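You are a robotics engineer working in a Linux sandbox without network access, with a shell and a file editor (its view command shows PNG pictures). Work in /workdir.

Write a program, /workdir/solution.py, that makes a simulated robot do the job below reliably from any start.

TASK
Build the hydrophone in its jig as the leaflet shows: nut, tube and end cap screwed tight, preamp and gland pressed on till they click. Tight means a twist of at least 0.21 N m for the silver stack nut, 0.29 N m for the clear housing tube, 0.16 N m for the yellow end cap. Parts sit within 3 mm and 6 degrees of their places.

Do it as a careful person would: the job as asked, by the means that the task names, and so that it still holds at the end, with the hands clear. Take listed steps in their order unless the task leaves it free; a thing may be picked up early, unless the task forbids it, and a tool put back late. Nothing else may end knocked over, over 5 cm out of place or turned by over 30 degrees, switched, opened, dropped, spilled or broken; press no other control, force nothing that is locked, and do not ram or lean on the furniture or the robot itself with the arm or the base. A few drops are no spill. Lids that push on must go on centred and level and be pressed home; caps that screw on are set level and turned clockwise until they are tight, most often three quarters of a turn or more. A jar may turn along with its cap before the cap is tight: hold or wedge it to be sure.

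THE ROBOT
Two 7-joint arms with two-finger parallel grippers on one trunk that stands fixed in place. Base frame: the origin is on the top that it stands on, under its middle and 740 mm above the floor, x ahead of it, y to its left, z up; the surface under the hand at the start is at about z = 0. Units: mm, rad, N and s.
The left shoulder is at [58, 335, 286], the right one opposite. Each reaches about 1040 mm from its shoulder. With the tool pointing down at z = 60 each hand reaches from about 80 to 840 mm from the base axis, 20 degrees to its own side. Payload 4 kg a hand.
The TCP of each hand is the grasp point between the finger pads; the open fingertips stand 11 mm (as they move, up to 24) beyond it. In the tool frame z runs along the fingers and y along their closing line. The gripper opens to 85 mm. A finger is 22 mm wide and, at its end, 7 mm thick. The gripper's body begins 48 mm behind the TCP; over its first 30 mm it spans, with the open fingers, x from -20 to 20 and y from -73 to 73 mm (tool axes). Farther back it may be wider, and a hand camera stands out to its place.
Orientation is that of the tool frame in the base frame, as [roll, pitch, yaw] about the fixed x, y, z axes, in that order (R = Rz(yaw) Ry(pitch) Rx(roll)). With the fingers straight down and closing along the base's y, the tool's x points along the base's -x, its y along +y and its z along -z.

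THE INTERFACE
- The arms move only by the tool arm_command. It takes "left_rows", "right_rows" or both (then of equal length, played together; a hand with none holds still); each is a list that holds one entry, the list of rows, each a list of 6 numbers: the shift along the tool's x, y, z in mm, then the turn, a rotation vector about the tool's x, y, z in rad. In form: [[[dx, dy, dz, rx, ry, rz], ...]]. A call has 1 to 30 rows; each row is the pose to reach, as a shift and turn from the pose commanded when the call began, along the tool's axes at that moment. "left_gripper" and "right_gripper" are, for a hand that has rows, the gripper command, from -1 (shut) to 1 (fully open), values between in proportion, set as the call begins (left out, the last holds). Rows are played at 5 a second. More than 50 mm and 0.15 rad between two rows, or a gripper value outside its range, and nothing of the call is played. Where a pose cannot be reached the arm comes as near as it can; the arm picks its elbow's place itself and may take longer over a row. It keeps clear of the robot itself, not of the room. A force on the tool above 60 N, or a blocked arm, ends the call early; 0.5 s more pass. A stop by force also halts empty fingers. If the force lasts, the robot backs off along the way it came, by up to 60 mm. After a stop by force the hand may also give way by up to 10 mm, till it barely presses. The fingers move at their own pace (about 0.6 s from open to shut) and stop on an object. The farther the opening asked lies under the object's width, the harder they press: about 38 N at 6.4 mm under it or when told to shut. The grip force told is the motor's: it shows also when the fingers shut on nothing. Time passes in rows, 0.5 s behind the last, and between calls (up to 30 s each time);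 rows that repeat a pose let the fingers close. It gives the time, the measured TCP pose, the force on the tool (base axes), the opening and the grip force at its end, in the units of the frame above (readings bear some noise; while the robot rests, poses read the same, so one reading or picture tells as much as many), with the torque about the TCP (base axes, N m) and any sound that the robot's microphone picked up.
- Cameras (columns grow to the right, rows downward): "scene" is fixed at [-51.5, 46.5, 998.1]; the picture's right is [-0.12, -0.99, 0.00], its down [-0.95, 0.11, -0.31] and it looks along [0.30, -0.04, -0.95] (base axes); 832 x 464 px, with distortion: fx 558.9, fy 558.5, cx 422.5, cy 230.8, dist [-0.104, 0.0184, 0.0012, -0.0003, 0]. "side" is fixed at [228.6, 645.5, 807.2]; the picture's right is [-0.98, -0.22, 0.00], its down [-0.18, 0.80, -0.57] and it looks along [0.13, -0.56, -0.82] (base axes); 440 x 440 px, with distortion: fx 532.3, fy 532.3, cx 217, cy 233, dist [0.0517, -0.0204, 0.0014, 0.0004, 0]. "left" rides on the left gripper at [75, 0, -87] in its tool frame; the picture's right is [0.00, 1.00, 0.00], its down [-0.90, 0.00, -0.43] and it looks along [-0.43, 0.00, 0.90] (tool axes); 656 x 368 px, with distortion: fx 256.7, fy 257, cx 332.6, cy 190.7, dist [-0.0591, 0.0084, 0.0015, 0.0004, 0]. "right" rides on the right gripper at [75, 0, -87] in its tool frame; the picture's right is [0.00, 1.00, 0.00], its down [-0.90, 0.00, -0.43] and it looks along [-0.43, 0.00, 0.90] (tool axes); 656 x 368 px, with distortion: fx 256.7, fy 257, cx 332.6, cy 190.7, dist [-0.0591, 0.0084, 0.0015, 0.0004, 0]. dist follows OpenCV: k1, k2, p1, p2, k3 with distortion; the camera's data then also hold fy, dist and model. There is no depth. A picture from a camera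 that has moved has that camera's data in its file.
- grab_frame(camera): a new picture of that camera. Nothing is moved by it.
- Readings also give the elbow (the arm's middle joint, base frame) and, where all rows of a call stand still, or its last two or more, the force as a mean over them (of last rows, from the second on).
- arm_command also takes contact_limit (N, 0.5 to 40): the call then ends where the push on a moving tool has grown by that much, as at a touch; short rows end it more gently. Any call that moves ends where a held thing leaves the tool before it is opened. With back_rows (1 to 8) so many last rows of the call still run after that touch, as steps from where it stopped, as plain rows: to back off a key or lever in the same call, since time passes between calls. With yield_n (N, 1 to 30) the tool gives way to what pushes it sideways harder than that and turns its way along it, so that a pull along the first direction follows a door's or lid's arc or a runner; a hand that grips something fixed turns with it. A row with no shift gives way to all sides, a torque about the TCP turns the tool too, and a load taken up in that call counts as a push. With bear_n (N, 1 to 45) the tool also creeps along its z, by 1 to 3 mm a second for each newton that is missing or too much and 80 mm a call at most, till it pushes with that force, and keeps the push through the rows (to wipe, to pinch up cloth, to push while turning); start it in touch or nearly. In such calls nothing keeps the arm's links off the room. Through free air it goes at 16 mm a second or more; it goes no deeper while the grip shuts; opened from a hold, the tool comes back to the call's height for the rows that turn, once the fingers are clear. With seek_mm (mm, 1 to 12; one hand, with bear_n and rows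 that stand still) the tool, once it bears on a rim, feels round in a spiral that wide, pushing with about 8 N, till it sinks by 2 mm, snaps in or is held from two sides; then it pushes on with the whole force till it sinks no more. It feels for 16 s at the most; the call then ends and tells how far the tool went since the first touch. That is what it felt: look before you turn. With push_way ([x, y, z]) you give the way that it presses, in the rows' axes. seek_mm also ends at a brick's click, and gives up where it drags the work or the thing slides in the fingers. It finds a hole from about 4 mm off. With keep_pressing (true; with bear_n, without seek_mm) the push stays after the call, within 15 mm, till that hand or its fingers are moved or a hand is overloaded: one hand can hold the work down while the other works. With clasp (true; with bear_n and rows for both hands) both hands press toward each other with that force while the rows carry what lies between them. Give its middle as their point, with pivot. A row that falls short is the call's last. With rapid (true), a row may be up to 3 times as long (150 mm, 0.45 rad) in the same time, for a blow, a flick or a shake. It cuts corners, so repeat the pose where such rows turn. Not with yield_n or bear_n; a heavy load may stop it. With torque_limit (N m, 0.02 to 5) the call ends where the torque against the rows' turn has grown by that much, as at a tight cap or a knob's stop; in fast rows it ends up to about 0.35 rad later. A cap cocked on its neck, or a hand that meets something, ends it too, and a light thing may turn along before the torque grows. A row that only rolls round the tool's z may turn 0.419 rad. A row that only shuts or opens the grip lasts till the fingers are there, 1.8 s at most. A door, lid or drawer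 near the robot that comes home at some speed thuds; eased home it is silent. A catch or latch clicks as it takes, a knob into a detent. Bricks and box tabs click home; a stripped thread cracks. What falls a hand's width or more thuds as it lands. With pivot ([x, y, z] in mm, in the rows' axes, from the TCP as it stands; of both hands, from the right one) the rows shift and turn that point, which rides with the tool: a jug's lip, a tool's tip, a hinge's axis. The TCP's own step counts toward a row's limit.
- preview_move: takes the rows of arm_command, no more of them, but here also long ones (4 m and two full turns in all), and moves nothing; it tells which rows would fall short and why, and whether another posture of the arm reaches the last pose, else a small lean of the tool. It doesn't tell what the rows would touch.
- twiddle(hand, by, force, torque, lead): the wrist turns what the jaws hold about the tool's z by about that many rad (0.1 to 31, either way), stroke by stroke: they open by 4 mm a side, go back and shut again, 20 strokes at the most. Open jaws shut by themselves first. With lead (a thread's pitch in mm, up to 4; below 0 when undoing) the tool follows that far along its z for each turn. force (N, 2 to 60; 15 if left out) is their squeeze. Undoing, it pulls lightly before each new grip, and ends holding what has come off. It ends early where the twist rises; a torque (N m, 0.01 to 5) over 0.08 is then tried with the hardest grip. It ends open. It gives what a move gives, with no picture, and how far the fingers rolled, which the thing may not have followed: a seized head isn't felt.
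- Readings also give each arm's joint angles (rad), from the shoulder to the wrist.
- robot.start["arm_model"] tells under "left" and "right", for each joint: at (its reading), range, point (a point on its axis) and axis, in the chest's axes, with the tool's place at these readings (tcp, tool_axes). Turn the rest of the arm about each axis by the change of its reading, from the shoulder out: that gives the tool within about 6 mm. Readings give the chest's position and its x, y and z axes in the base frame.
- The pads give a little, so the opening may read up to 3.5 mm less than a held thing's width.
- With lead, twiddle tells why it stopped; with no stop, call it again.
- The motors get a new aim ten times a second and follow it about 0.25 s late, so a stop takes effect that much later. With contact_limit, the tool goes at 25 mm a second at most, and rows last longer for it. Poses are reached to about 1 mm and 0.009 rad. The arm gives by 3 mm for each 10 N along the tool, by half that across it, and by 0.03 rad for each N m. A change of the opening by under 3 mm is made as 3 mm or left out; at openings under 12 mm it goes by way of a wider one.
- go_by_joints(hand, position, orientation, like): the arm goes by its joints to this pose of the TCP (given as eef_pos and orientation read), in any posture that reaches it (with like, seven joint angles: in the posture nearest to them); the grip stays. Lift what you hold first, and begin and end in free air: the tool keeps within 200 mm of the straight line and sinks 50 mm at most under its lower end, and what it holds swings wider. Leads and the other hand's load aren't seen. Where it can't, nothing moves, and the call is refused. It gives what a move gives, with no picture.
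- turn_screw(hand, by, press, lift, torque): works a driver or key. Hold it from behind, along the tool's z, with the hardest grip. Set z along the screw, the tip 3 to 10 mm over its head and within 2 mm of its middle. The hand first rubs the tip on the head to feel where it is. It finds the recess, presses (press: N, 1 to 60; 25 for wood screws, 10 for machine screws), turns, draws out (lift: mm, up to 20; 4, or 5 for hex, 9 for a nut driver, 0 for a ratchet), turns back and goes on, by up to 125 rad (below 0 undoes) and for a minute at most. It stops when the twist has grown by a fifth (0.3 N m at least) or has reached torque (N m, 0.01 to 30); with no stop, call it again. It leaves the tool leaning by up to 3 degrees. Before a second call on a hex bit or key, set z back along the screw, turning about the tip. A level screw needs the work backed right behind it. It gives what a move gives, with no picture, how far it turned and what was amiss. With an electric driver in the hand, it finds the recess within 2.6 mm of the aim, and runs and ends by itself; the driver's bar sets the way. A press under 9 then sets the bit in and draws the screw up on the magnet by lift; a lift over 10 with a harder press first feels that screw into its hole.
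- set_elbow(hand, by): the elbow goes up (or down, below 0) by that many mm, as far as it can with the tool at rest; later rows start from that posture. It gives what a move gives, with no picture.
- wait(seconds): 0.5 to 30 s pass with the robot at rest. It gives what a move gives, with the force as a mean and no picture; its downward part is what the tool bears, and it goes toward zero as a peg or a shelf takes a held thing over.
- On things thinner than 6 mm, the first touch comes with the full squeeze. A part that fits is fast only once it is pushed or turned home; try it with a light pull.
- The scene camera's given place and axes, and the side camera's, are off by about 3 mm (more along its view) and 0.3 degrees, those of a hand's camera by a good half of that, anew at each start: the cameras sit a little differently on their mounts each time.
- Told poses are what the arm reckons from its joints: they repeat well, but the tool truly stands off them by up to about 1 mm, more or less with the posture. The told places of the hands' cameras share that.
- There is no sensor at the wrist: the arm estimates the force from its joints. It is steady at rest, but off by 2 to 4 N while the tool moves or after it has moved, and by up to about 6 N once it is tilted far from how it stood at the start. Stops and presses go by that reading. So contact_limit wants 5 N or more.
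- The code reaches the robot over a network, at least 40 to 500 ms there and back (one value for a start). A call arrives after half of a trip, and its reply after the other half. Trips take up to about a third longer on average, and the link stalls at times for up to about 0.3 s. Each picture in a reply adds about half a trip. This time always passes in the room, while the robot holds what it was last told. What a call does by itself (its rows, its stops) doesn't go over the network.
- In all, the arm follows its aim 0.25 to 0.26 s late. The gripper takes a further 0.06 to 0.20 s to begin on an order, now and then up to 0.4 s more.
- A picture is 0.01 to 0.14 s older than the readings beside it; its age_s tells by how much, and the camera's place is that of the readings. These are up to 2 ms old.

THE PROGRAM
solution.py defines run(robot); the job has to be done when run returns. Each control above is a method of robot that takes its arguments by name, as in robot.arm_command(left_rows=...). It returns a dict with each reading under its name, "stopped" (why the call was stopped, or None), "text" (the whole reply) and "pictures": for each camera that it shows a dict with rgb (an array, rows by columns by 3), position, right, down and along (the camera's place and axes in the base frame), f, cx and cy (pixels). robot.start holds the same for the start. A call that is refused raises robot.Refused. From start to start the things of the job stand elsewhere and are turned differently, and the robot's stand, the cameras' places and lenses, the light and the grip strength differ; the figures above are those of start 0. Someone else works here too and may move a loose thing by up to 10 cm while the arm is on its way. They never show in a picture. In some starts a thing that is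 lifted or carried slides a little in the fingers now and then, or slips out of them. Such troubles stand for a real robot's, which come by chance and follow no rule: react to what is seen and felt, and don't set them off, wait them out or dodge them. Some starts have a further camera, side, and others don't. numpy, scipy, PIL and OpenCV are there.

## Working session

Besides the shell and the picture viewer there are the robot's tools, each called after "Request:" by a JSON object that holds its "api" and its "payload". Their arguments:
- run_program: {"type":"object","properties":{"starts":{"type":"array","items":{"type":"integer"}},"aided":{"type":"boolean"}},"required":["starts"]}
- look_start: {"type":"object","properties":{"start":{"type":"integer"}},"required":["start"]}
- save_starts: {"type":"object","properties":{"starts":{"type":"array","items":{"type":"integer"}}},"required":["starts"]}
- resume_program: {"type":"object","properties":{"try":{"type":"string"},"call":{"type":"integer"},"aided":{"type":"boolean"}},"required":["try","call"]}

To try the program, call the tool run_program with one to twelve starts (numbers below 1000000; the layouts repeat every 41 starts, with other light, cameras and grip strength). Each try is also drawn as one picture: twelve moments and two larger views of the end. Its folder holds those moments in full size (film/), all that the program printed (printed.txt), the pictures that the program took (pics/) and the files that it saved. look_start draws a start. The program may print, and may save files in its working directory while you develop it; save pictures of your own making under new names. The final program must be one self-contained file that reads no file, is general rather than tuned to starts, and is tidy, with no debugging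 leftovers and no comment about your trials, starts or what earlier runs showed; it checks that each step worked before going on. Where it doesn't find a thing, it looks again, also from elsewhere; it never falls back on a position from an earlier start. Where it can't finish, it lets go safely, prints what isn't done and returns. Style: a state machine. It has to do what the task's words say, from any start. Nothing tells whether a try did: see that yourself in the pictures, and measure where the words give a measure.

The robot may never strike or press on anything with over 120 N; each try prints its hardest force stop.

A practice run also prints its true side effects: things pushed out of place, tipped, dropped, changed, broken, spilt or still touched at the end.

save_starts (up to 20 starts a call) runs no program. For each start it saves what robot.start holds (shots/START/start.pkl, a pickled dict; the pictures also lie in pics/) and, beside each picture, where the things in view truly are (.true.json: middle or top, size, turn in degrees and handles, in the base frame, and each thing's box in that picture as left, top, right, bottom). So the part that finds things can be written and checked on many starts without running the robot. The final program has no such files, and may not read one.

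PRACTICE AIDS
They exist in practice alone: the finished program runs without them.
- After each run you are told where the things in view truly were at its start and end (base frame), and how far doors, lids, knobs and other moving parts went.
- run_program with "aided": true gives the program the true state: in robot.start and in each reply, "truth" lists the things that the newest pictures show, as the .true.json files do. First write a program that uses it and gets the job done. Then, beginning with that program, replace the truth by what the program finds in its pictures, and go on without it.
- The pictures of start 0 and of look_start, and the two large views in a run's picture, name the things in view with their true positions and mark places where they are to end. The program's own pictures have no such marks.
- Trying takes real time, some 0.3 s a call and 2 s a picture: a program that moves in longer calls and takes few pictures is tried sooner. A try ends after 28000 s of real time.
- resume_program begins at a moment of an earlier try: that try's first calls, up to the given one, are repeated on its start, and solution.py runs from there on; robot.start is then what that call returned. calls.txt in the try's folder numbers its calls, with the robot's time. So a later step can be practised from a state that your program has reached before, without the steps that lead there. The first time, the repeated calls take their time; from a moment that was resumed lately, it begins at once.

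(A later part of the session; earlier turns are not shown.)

Request:
{"api": "run_program", "payload": {"starts": [0,7,13,17], "aided": true}}

```text
start 0: the program ran to its end; ended at 151 s after 113 calls; force stops 0; side effects: none; picture: runs/024_start0/film.png
truly, at the start (base frame, mm): red seal ring middle [395.0, 180.0, 20.0], turned -88.0 degrees; blue insulating sleeve middle [230.0, 405.0, 23.0], turned -38.0 degrees; cream piezo ring middle [310.0, 230.0, 21.0], turned -94.0 degrees; copper contact ring middle [235.0, -45.0, 20.0], turned -85.0 degrees; cream piezo ring middle [310.0, 300.0, 21.0], turned -89.0 degrees; copper contact ring middle [235.0, -115.0, 20.0], turned -89.0 degrees; cream piezo ring middle [235.0, 230.0, 21.0], turned -89.0 degrees; copper contact ring middle [310.0, -45.0, 20.0], turned -90.0 degrees; cream piezo ring middle [235.0, 300.0, 21.0], turned -94.0 degrees; brass tail weight middle [290.0, -311.0, 7.0], turned 78.0 degrees; silver stack nut middle [175.0, -140.0, 16.0], turned 60.0 degrees; green preamp can middle [170.0, -245.0, 16.0], turned -24.0 degrees; clear housing tube middle [470.0, 244.0, 35.0], turned -25.0 degrees; yellow end cap middle [401.0, -152.0, 20.0], turned -137.0 degrees; black cable gland middle [363.0, 105.0, 18.0], turned -179.0 degrees; hydrophone leaflet middle [589.0, 47.0, 133.0], turned -90.0 degrees
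truly, at the end (base frame, mm): red seal ring middle [395.0, 180.0, 20.0], turned -88.0 degrees; blue insulating sleeve middle [230.0, 405.0, 23.0], turned -38.0 degrees; cream piezo ring middle [310.0, 230.0, 21.0], turned -94.0 degrees; copper contact ring middle [235.0, -45.0, 20.0], turned -85.0 degrees; cream piezo ring middle [310.0, 300.0, 21.0], turned -89.0 degrees; copper contact ring middle [235.0, -115.0, 20.0], turned -89.0 degrees; cream piezo ring middle [235.0, 230.0, 21.0], turned -89.0 degrees; copper contact ring middle [310.0, -45.0, 20.0], turned -90.0 degrees; cream piezo ring middle [235.0, 300.0, 21.0], turned -94.0 degrees; brass tail weight middle [290.0, -311.0, 7.0], turned 78.0 degrees; silver stack nut middle [175.0, -140.0, 16.0], turned 60.0 degrees; green preamp can middle [170.0, -245.0, 16.0], turned -24.0 degrees; clear housing tube middle [470.0, 244.0, 35.0], turned -25.0 degrees; yellow end cap middle [401.0, -152.0, 20.0], turned -137.0 degrees; black cable gland middle [363.0, 105.0, 18.0], turned -179.0 degrees
no grasp seal ring
real 55 00:52:31

start 7: the program ran to its end; ended at 114 s after 109 calls; force stops 0; side effects: none; picture: runs/024_start7/film.png
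truly, at the start (base frame, mm): red seal ring middle [395.0, 180.0, 20.0], turned -88.0 degrees; blue insulating sleeve middle [277.0, 184.0, 32.0], turned 87.0 degrees; cream piezo ring middle [310.0, 230.0, 21.0], turned -94.0 degrees; copper contact ring middle [235.0, -45.0, 20.0], turned -85.0 degrees; cream piezo ring middle [310.0, 300.0, 21.0], turned -89.0 degrees; copper contact ring middle [235.0, -115.0, 20.0], turned -89.0 degrees; cream piezo ring middle [235.0, 230.0, 21.0], turned -89.0 degrees; copper contact ring middle [310.0, -45.0, 20.0], turned -90.0 degrees; cream piezo ring middle [235.0, 300.0, 21.0], turned -94.0 degrees; brass tail weight middle [338.0, -308.0, 7.0], turned 127.0 degrees; silver stack nut middle [195.0, -213.0, 16.0], turned -50.0 degrees; green preamp can middle [92.0, -171.0, 9.0], turned 161.0 degrees; clear housing tube middle [439.0, 336.0, 36.0], turned 32.0 degrees; yellow end cap middle [402.0, 99.0, 19.0], turned 80.0 degrees; black cable gland middle [427.0, -203.0, 19.0], turned 139.0 degrees; hydrophone leaflet middle [585.0, 60.0, 133.0], turned -90.0 degrees
truly, at the end (base frame, mm): red seal ring middle [395.0, 180.0, 20.0], turned -88.0 degrees; blue insulating sleeve middle [277.0, 184.0, 32.0], turned 87.0 degrees; cream piezo ring middle [310.0, 230.0, 21.0], turned -94.0 degrees; copper contact ring middle [235.0, -45.0, 20.0], turned -85.0 degrees; cream piezo ring middle [310.0, 300.0, 21.0], turned -89.0 degrees; copper contact ring middle [235.0, -115.0, 20.0], turned -89.0 degrees; cream piezo ring middle [235.0, 230.0, 21.0], turned -89.0 degrees; copper contact ring middle [310.0, -45.0, 20.0], turned -90.0 degrees; cream piezo ring middle [235.0, 300.0, 21.0], turned -94.0 degrees; brass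 tail weight middle [338.0, -308.0, 7.0], turned 127.0 degrees; silver stack nut middle [195.0, -213.0, 16.0], turned -50.0 degrees; green preamp can middle [92.0, -171.0, 9.0], turned 161.0 degrees; clear housing tube middle [439.0, 336.0, 36.0], turned 32.0 degrees; yellow end cap middle [402.0, 99.0, 19.0], turned 80.0 degrees; black cable gland middle [427.0, -203.0, 19.0], turned 139.0 degrees
real 45 00:52:22

start 13: the program ran to its end; ended at 137 s after 106 calls; force stops 0; side effects: none; picture: runs/024_start13/film.png
truly, at the start (base frame, mm): red seal ring middle [445.0, -20.0, 20.0], turned -88.0 degrees; blue insulating sleeve middle [356.0, -317.0, 32.0], turned 0.0 degrees; cream piezo ring middle [360.0, 30.0, 21.0], turned -94.0 degrees; copper contact ring middle [285.0, -245.0, 20.0], turned -85.0 degrees; cream piezo ring middle [360.0, 100.0, 21.0], turned -89.0 degrees; copper contact ring middle [285.0, -315.0, 20.0], turned -89.0 degrees; cream piezo ring middle [285.0, 30.0, 21.0], turned -89.0 degrees; copper contact ring middle [360.0, -245.0, 20.0], turned -90.0 degrees; cream piezo ring middle [285.0, 100.0, 21.0], turned -94.0 degrees; brass tail weight middle [364.0, -436.0, 16.0], turned -105.0 degrees; silver stack nut middle [255.0, -495.0, 7.0], turned -55.0 degrees; green preamp can middle [253.0, -374.0, 18.0], turned 51.0 degrees; clear housing tube middle [433.0, 93.0, 36.0], turned -115.0 degrees; yellow end cap middle [484.0, -198.0, 19.0], turned -10.0 degrees; black cable gland middle [433.0, -404.0, 19.0], turned 106.0 degrees; hydrophone foot middle [355.0, -140.0, 66.0], turned -90.0 degrees
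truly, at the end (base frame, mm): red seal ring middle [445.0, -20.0, 20.0], turned -88.0 degrees; blue insulating sleeve middle [356.0, -317.0, 32.0], turned 0.0 degrees; cream piezo ring middle [360.0, 30.0, 21.0], turned -94.0 degrees; copper contact ring middle [285.0, -245.0, 20.0], turned -85.0 degrees; cream piezo ring middle [360.0, 100.0, 21.0], turned -89.0 degrees; copper contact ring middle [285.0, -315.0, 20.0], turned -89.0 degrees; cream piezo ring middle [285.0, 30.0, 21.0], turned -89.0 degrees; copper contact ring middle [360.0, -245.0, 20.0], turned -90.0 degrees; cream piezo ring middle [285.0, 100.0, 21.0], turned -94.0 degrees; brass tail weight middle [364.0, -436.0, 16.0], turned -105.0 degrees; silver stack nut middle [255.0, -495.0, 7.0], turned -55.0 degrees; green preamp can middle [253.0, -374.0, 18.0], turned 51.0 degrees; clear housing tube middle [445.0, 87.0, 36.0], turned -28.0 degrees; yellow end cap middle [484.0, -198.0, 19.0], turned -10.0 degrees; black cable gland middle [425.0, -406.0, 19.0], turned -164.0 degrees; hydrophone foot middle [355.0, -135.0, 70.0], turned -90.0 degrees
NOWAY hover sleeve left [ 359. -305.  107.]
no grasp seal ring
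real 52 00:52:28

start 17: the program ran to its end; ended at 132 s after 110 calls; force stops 0; side effects: none; picture: runs/024_start17/film.png
truly, at the start (base frame, mm): red seal ring middle [395.0, 80.0, 20.0], turned -88.0 degrees; blue insulating sleeve middle [181.0, 283.0, 6.0], turned 4.0 degrees; cream piezo ring middle [310.0, 130.0, 21.0], turned -94.0 degrees; copper contact ring middle [235.0, -145.0, 20.0], turned -85.0 degrees; cream piezo ring middle [310.0, 200.0, 21.0], turned -89.0 degrees; copper contact ring middle [235.0, -215.0, 20.0], turned -89.0 degrees; cream piezo ring middle [235.0, 130.0, 21.0], turned -89.0 degrees; copper contact ring middle [310.0, -145.0, 20.0], turned -90.0 degrees; cream piezo ring middle [235.0, 200.0, 21.0], turned -94.0 degrees; brass tail weight middle [316.0, -431.0, 7.0], turned 162.0 degrees; silver stack nut middle [168.0, -318.0, 16.0], turned 138.0 degrees; green preamp can middle [185.0, -385.0, 9.0], turned 7.0 degrees; clear housing tube middle [400.0, 234.0, 35.0], turned -21.0 degrees; yellow end cap middle [404.0, -189.0, 19.0], turned -136.0 degrees; black cable gland middle [409.0, -290.0, 18.0], turned 166.0 degrees; hydrophone leaflet middle [586.0, -27.0, 133.0], turned -92.0 degrees
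truly, at the end (base frame, mm): red seal ring middle [395.0, 80.0, 20.0], turned -88.0 degrees; blue insulating sleeve middle [181.0, 283.0, 6.0], turned 4.0 degrees; cream piezo ring middle [310.0, 130.0, 21.0], turned -94.0 degrees; copper contact ring middle [235.0, -145.0, 20.0], turned -85.0 degrees; cream piezo ring middle [310.0, 200.0, 21.0], turned -89.0 degrees; copper contact ring middle [235.0, -215.0, 20.0], turned -89.0 degrees; cream piezo ring middle [235.0, 130.0, 21.0], turned -89.0 degrees; copper contact ring middle [310.0, -145.0, 20.0], turned -90.0 degrees; cream piezo ring middle [235.0, 200.0, 21.0], turned -94.0 degrees; brass tail weight middle [316.0, -431.0, 7.0], turned 162.0 degrees; silver stack nut middle [168.0, -318.0, 16.0], turned 138.0 degrees; green preamp can middle [185.0, -385.0, 9.0], turned 7.0 degrees; clear housing tube middle [400.0, 234.0, 35.0], turned -21.0 degrees; yellow end cap middle [404.0, -189.0, 19.0], turned -136.0 degrees; black cable gland middle [409.0, -290.0, 18.0], turned 166.0 degrees
real 49 00:52:25
```

```bash
cd /workdir; ls; wc -l src/*.py
```

```text
__pycache__
build.sh
collect.py
devkit.py
devlib.py
exp.py
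hydro.py
lay.py
mont.py
pics
runs
shots
solution.py
src
start0
v
  140 src/a_geometry.py
   94 src/b_body.py
  161 src/c_arm.py
  163 src/d_kit.py
  249 src/e_plans.py
   69 src/h_hands.py
  876 total
```

```bash
cd /workdir; cat src/a_geometry.py src/b_body.py src/c_arm.py
```

```text
"""Builds the hydrophone in its jig with a two-armed robot. Units: mm, rad, N."""
import math
from dataclasses import dataclass, replace
from functools import cache, cached_property
from itertools import islice, product

import cv2
import numpy as np
from scipy.optimize import least_squares
from scipy.spatial.transform import Rotation

# ---------------------------------------------------------------- geometry

UP = np.array([0.0, 0.0, 1.0])
TOOL_DOWN = np.diag([-1.0, 1.0, -1.0])
rad = math.radians


def vec(*values):
    return np.array(values, float)


def unit(v):
    return v / np.maximum(np.linalg.norm(v, axis=-1, keepdims=True), 1e-9)


def turn(rotvec):
    return Rotation.from_rotvec(rotvec).as_matrix()


def rotvec_of(matrix):
    return Rotation.from_matrix(matrix).as_rotvec()


def wrap(angle):
    return (angle + math.pi) % (2 * math.pi) - math.pi


def bearing(v):
    return math.atan2(v[1], v[0])


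def heading(angle):
    return vec(math.cos(angle), math.sin(angle), 0)


def angle_between(a, b):
    return math.acos(np.clip(unit(a) @ unit(b), -1, 1))


def across(direction):
    """A level direction at right angles to the given one."""
    return unit(np.cross(UP, direction) + vec(0, 1e-7, 0))


def shortest_turn(a, b):
    """The least rotation that takes direction a to direction b."""
    return turn(unit(np.cross(a, b) + 1e-7 * across(a)) * angle_between(a, b))


def at_height(point, z):
    return vec(point[0], point[1], z)


def tool_axes(yaw, lean=0.0):
    """Fingers down, camera on the side opposite to yaw; lean > 0 lowers the camera's side."""
    return turn(UP * yaw) @ turn(vec(0, -lean, 0)) @ TOOL_DOWN


def yaw_and_tilt(axes):
    """Splits tool axes into a yaw and a tilt (a rotation vector in the yawed frame)."""
    tilt = shortest_turn(-UP, axes[:, 2])
    yaw = bearing(-(tilt.T @ axes)[:, 0])
    return yaw, turn(-UP * yaw) @ rotvec_of(tilt)


@dataclass
class Pose:
    at: np.ndarray
    axes: np.ndarray

    def to_world(self, points):
        return points @ self.axes.T + self.at

    def to_local(self, points):
        return (points - self.at) @ self.axes

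    def moved(self, shift):
        return Pose(self.at + shift, self.axes)

    def towards(self, other, share):
        swing = rotvec_of(self.axes.T @ other.axes)
        return Pose(self.at + share * (other.at - self.at), self.axes @ turn(share * swing))


@dataclass
class Cylinder:
    """An obstacle between two end points."""
    foot: np.ndarray
    head: np.ndarray
    radius: float

    @staticmethod
    def standing(place, radius, top, bottom=-20.0):
        return Cylinder(at_height(place, bottom), at_height(place, top), radius)

    def distance(self, points):
        half = np.linalg.norm(self.head - self.foot) / 2
        axis = unit(self.head - self.foot)
        offset = points - (self.foot + self.head) / 2
        along = offset @ axis
        out = np.sqrt(np.maximum((offset ** 2).sum(-1) - along ** 2, 0)) - self.radius
        over = np.abs(along) - half
        return np.hypot(np.maximum(out, 0), np.maximum(over, 0)) + np.minimum(np.maximum(out, over), 0)


@dataclass
class Box:
    """An obstacle with a pose and half sizes."""
    pose: Pose
    half: np.ndarray

    @staticmethod
    def between(low, high):
        low, high = vec(*low), vec(*high)
        return Box(Pose((low + high) / 2, np.eye(3)), (high - low) / 2)

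    def distance(self, points):
        out = np.abs(self.pose.to_local(points)) - self.half
        return np.linalg.norm(np.maximum(out, 0), axis=-1) + np.minimum(out.max(-1), 0)


def clearance(points, obstacles, enough=40.0):
    """The least distance from the points to any obstacle; from `enough` on it is not told apart."""
    middle = (points.min(0) + points.max(0)) / 2
    spread = np.linalg.norm(points - middle, axis=1).max()
    near = (o for o in obstacles if o.distance(middle) < spread + enough)
    return min([enough] + [float(o.distance(points).min()) for o in near])


# ---------------------------------------------------------------- the robot's body

SIDES = {"left": 1, "right": -1}
UPPER_ARM, FOREARM, WRIST_TO_TCP = 421.0, 314.5, 309.5
CAMERA_IN_TOOL = vec(75, 0, -87)
PAD_HALF, FULL_OPENING = 11.0, 85.0


def shoulder(side):
    return vec(58, 335 * SIDES[side], 286)


def tip_reach(opening):
    """How far the fingertips stand beyond the TCP."""
    return float(np.interp(opening, [0, 20, 38, 57, 70.6, 85.3], [23.7, 23.8, 22.4, 19.2, 15.8, 10.7]))


def block_points(low, high, step):
    """Points on the faces of a box."""
    ticks = [np.linspace(a, b, max(2, math.ceil((b - a) / step) + 1)) for a, b in zip(low, high)]
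    grid = np.stack(np.meshgrid(*ticks, indexing="ij"), -1).reshape(-1, 3)
    return grid[(np.isclose(grid, low) | np.isclose(grid, high)).any(1)]


@cache
def finger_points(opening):
    """Points on both fingers, in the tool frame."""
    y, tip = opening / 2, tip_reach(opening)
    one = np.vstack([block_points((-11, y, tip - 10), (11, y + 7, tip), 4),
                     block_points((-11, y, tip - 38), (11, y + 14, tip - 10), 7),
                     block_points((-17, y + 2, tip - 52), (17, y + 26, tip - 38), 9)])
    return np.vstack([one, one * vec(1, -1, 1)])


def housing_points(opening):
    """Points on the gripper's body, the camera and the wrist, in the tool frame."""
    span = 62 + 11 * opening / FULL_OPENING
    return np.vstack([block_points((-20, -span, -88), (20, span, -46), 14),
                      block_points((-58, -40, -135), (40, 40, -88), 18),
                      block_points((52, -20, -125), (96, 20, -78), 14),
                      block_points((-46, -50, -200), (98, 50, -135), 26),
                      block_points((-44, -44, -340), (44, 44, -200), 44)])


@cache
def hand_points(opening):
    return np.vstack([finger_points(opening), housing_points(opening)])


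@dataclass
class Posture:
    """The arm's shape with its elbow straight up."""
    elbow: np.ndarray
    roll: np.ndarray       # the last joint, from 0 to 2 pi between its stops
    slack: np.ndarray      # how far the nearest joint is from its limit (below 0: out of reach)


def posture(side, at, axes):
    """The posture for a tool pose, or for a whole array of them."""
    def dot(a, b):
        return np.clip((a * b).sum(-1), -1, 1)

    fingers = axes[..., 2]
    reach = at - WRIST_TO_TCP * fingers - shoulder(side)
    span = np.linalg.norm(reach, axis=-1, keepdims=True)
    line = reach / span
    hinge = unit(np.cross(UP, line))
    along = (span ** 2 + UPPER_ARM ** 2 - FOREARM ** 2) / (2 * span)
    upper_arm = along * line + np.sqrt(np.maximum(UPPER_ARM ** 2 - along ** 2, 0)) * np.cross(line, hinge)
    forearm = unit(reach - upper_arm)
    bend = np.arccos(dot(forearm, fingers))
    wrist_hinge = unit(np.cross(forearm, fingers))
    roll = np.arctan2(-dot(wrist_hinge, axes[..., 0]), dot(wrist_hinge, axes[..., 1])) % (2 * math.pi)
    slack = np.min([(span[..., 0] - 256) / 60, (722 - span[..., 0]) / 100, 1.98 - bend, (bend - 0.1) * 2.5,
                    2.4 - np.arccos(dot(hinge, wrist_hinge)), (math.pi - 0.3 - np.abs(roll - math.pi)) / 2,
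                    1.7 - np.abs(np.arctan2(line[..., 1], line[..., 0])) + np.maximum(line[..., 2] - 0.7, 0) * 3], 0)
    return Posture(shoulder(side) + upper_arm, roll, slack)


def postures(side, poses):
    return posture(side, np.array([p.at for p in poses]), np.array([p.axes for p in poses]))


def links(side, pose, elbow):
    """An arm as obstacles for the other one."""
    wrist = pose.to_world(-WRIST_TO_TCP * UP)
    return [Cylinder(shoulder(side), elbow, 55), Cylinder(elbow, wrist, 52), Cylinder(wrist, pose.at, 80)]


def strain(slack):
    """A cost that grows toward the arm's limits."""
    return np.maximum(0.4 - slack, 0) ** 2 * 10


# ---------------------------------------------------------------- moving the arms

ASTRAY = 2.5    # a tool that ends farther than this from its aim did not get there


class Trouble(Exception):
    """A step did not work; the job looks again and tries anew."""


def spaced(corners, step, swing=0.125):
    """Poses along a chain of corners, at most step mm apart, easing in and out."""
    costs = [max(np.linalg.norm(b.at - a.at) / step, np.linalg.norm(rotvec_of(a.axes.T @ b.axes)) / swing, 1e-6)
             for a, b in zip(corners, corners[1:])]
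    marks = np.r_[0, np.cumsum(costs)]
    count = math.ceil(marks[-1] + 1) if marks[-1] > 2 else math.ceil(marks[-1])
    paces = np.ones(count)
    if marks[-1] > 2:
        paces[[0, -1]] = 0.5
    poses = []
    for mark in np.cumsum(paces) / paces.sum() * marks[-1]:
        i = min(np.searchsorted(marks, mark) - 1, len(costs) - 1)
        poses.append(corners[i].towards(corners[i + 1], (mark - marks[i]) / costs[i]))
    return poses


def sweep(side, start, goal, extra_turns, round_shoulder):
    """Poses from start to goal, in a line or in an arc round the shoulder."""
    (yaw0, tilt0), (yaw1, tilt1) = yaw_and_tilt(start.axes), yaw_and_tilt(goal.axes)
    yaw_change = wrap(yaw1 - yaw0) + 2 * math.pi * extra_turns
    w0, w1 = (p.at - WRIST_TO_TCP * p.axes[:, 2] - shoulder(side) for p in (start, goal))
    count = math.ceil(max(np.linalg.norm(goal.at - start.at) / 30, abs(yaw_change) / 0.15,
                          np.linalg.norm(tilt1 - tilt0) / 0.12, 1))
    poses = []
    for s in np.linspace(0, 1, count + 1)[1:]:
        axes = turn(UP * (yaw0 + s * yaw_change)) @ turn(tilt0 + s * (tilt1 - tilt0)) @ TOOL_DOWN
        at = start.at + s * (goal.at - start.at)
        if round_shoulder:
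            radius = (1 - s) * np.hypot(*w0[:2]) + s * np.hypot(*w1[:2])
            wrist = radius * heading(bearing(w0) + s * wrap(bearing(w1) - bearing(w0)))
            at = at_height(shoulder(side) + wrist + WRIST_TO_TCP * axes[:, 2], at[2])
        poses.append(Pose(at, axes))
    return poses


def within_reach(side, poses):
    """Whether the arm can run through the poses with its elbow up; the first may be strained."""
    shapes = postures(side, poses)
    return shapes.slack.min() >= min(shapes.slack[0], 0) - 0.03 and np.abs(np.diff(shapes.roll)).max() < 1.2


def find_routes(side, start, goal, points, obstacles, margin=20.0):
    """Chains of poses to the goal that are in reach and keep the points off the obstacles."""
    ends = np.array([clearance(p.to_world(points), obstacles) for p in (start, goal)])
    if ends[1] < 0:
        return
    level = max(start.at[2], goal.at[2])
    for height in [None] + [level + rise for rise in (0, 50, 100, 160, 230) if level + rise < 420]:
        first, last = ((p if height is None else Pose(at_height(p.at, height), p.axes)) for p in (start, goal))
        for extra_turns, round_shoulder in product((0, 1, -1), (False, True)):
            poses = [start] + spaced([start, first], 25) + sweep(side, first, last, extra_turns, round_shoulder)
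            poses += spaced([last, goal], 25)
            away = np.array([[np.linalg.norm(p.at - end.at) for end in (start, goal)] for p in poses])
            needs = np.minimum((ends + 0.1 * away - 2).min(1), margin)
            if within_reach(side, poses) and all(clearance(p.to_world(points), obstacles, margin) >= need
                                                 for p, need in zip(poses, needs)):
                yield poses


class Arm:
    """One arm with its gripper. It keeps track of the pose that was last commanded."""

    def __init__(self, robot, side, readings):
        self.robot, self.side, self.readings = robot, side, readings
        self.aim = self.pose
        self.opening = FULL_OPENING

    def read(self, name):
        return self.readings[f"{self.side}_{name}"]

    @property
    def pose(self):
        return Pose(vec(*self.read("eef_pos")), Rotation.from_euler("xyz", self.read("orientation")).as_matrix())

    @property
    def width(self):
        return self.read("width")

    def call(self, name, **arguments):
        try:
            reply = getattr(self.robot, name)(**arguments)
        except self.robot.Refused as refusal:
            raise Trouble(f"{name} was refused: {refusal}") from refusal
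        self.readings.update(reply)
        return reply

    def row(self, pose):
        return np.r_[self.aim.to_local(pose.at), rotvec_of(self.aim.axes.T @ pose.axes)]

    def rows(self, poses):
        """As many of the poses as fit into one call, as rows."""
        rows = [self.row(poses[0])]
        for pose in poses[1:30]:
            if np.linalg.norm(self.row(pose)[3:] - rows[-1][3:]) > 0.148:
                break
            rows.append(self.row(pose))
        return [row.tolist() for row in rows]

    def can_follow(self, poses):
        """Asks the robot whether it reaches all of these poses."""
        chosen = poses[::-max(2, math.ceil(len(poses) / 30))][::-1]
        try:
            reply = self.robot.preview_move(**{f"{self.side}_rows": [[self.row(p).tolist() for p in chosen]]})
        except self.robot.Refused:
            return False
        return "fall short" not in reply["text"]

    def play(self, poses, opening=None, **options):
        """Plays the poses; returns the last reply, which may tell of a stop."""
        while True:
            rows = self.rows(poses)
            if opening is not None:
                self.opening = float(np.clip(opening, 0, FULL_OPENING))
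                options[f"{self.side}_gripper"] = 2 * self.opening / FULL_OPENING - 1
            reply = self.call("arm_command", **{f"{self.side}_rows": [rows]}, **options)
            self.aim = poses[len(rows) - 1]
            astray = np.linalg.norm(self.pose.at - self.aim.at) > ASTRAY
            if reply["stopped"] or astray or "bear_n" in options:
                self.aim = self.pose
                return reply
            self.aim = self.aim.towards(self.pose, 0.2)
            poses = poses[len(rows):]
            if not poses:
                return reply

    def run(self, corners, step=40.0, opening=None):
        """Goes through the corners in free air."""
        for _ in range(2):
            reply = self.play(spaced([self.aim] + corners, step), opening)
            miss = np.linalg.norm(self.pose.at - corners[-1].at)
            if reply["stopped"] or miss > 15:
                raise Trouble(reply["stopped"] or f"the {self.side} hand fell short of its aim")
            if miss <= ASTRAY:
                return
            corners = corners[-1:]

    def feel(self, goal, step=4.0, limit=6.0):
        """Goes gently toward the goal; tells whether it touched something on the way."""
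        reply = self.play(spaced([self.aim, goal], step), contact_limit=limit)
        if "left the tool" in (reply["stopped"] or ""):
            raise Trouble(reply["stopped"])
        return bool(reply["stopped"])

    def grip(self, opening):
        self.play([self.aim] * 2, opening)

    def press(self, force, seconds, **options):
        """Bears straight down with that force."""
        way = (self.aim.axes.T @ -UP).tolist()
        return self.play([self.aim] * round(5 * seconds), bear_n=force, push_way=way, **options)
```

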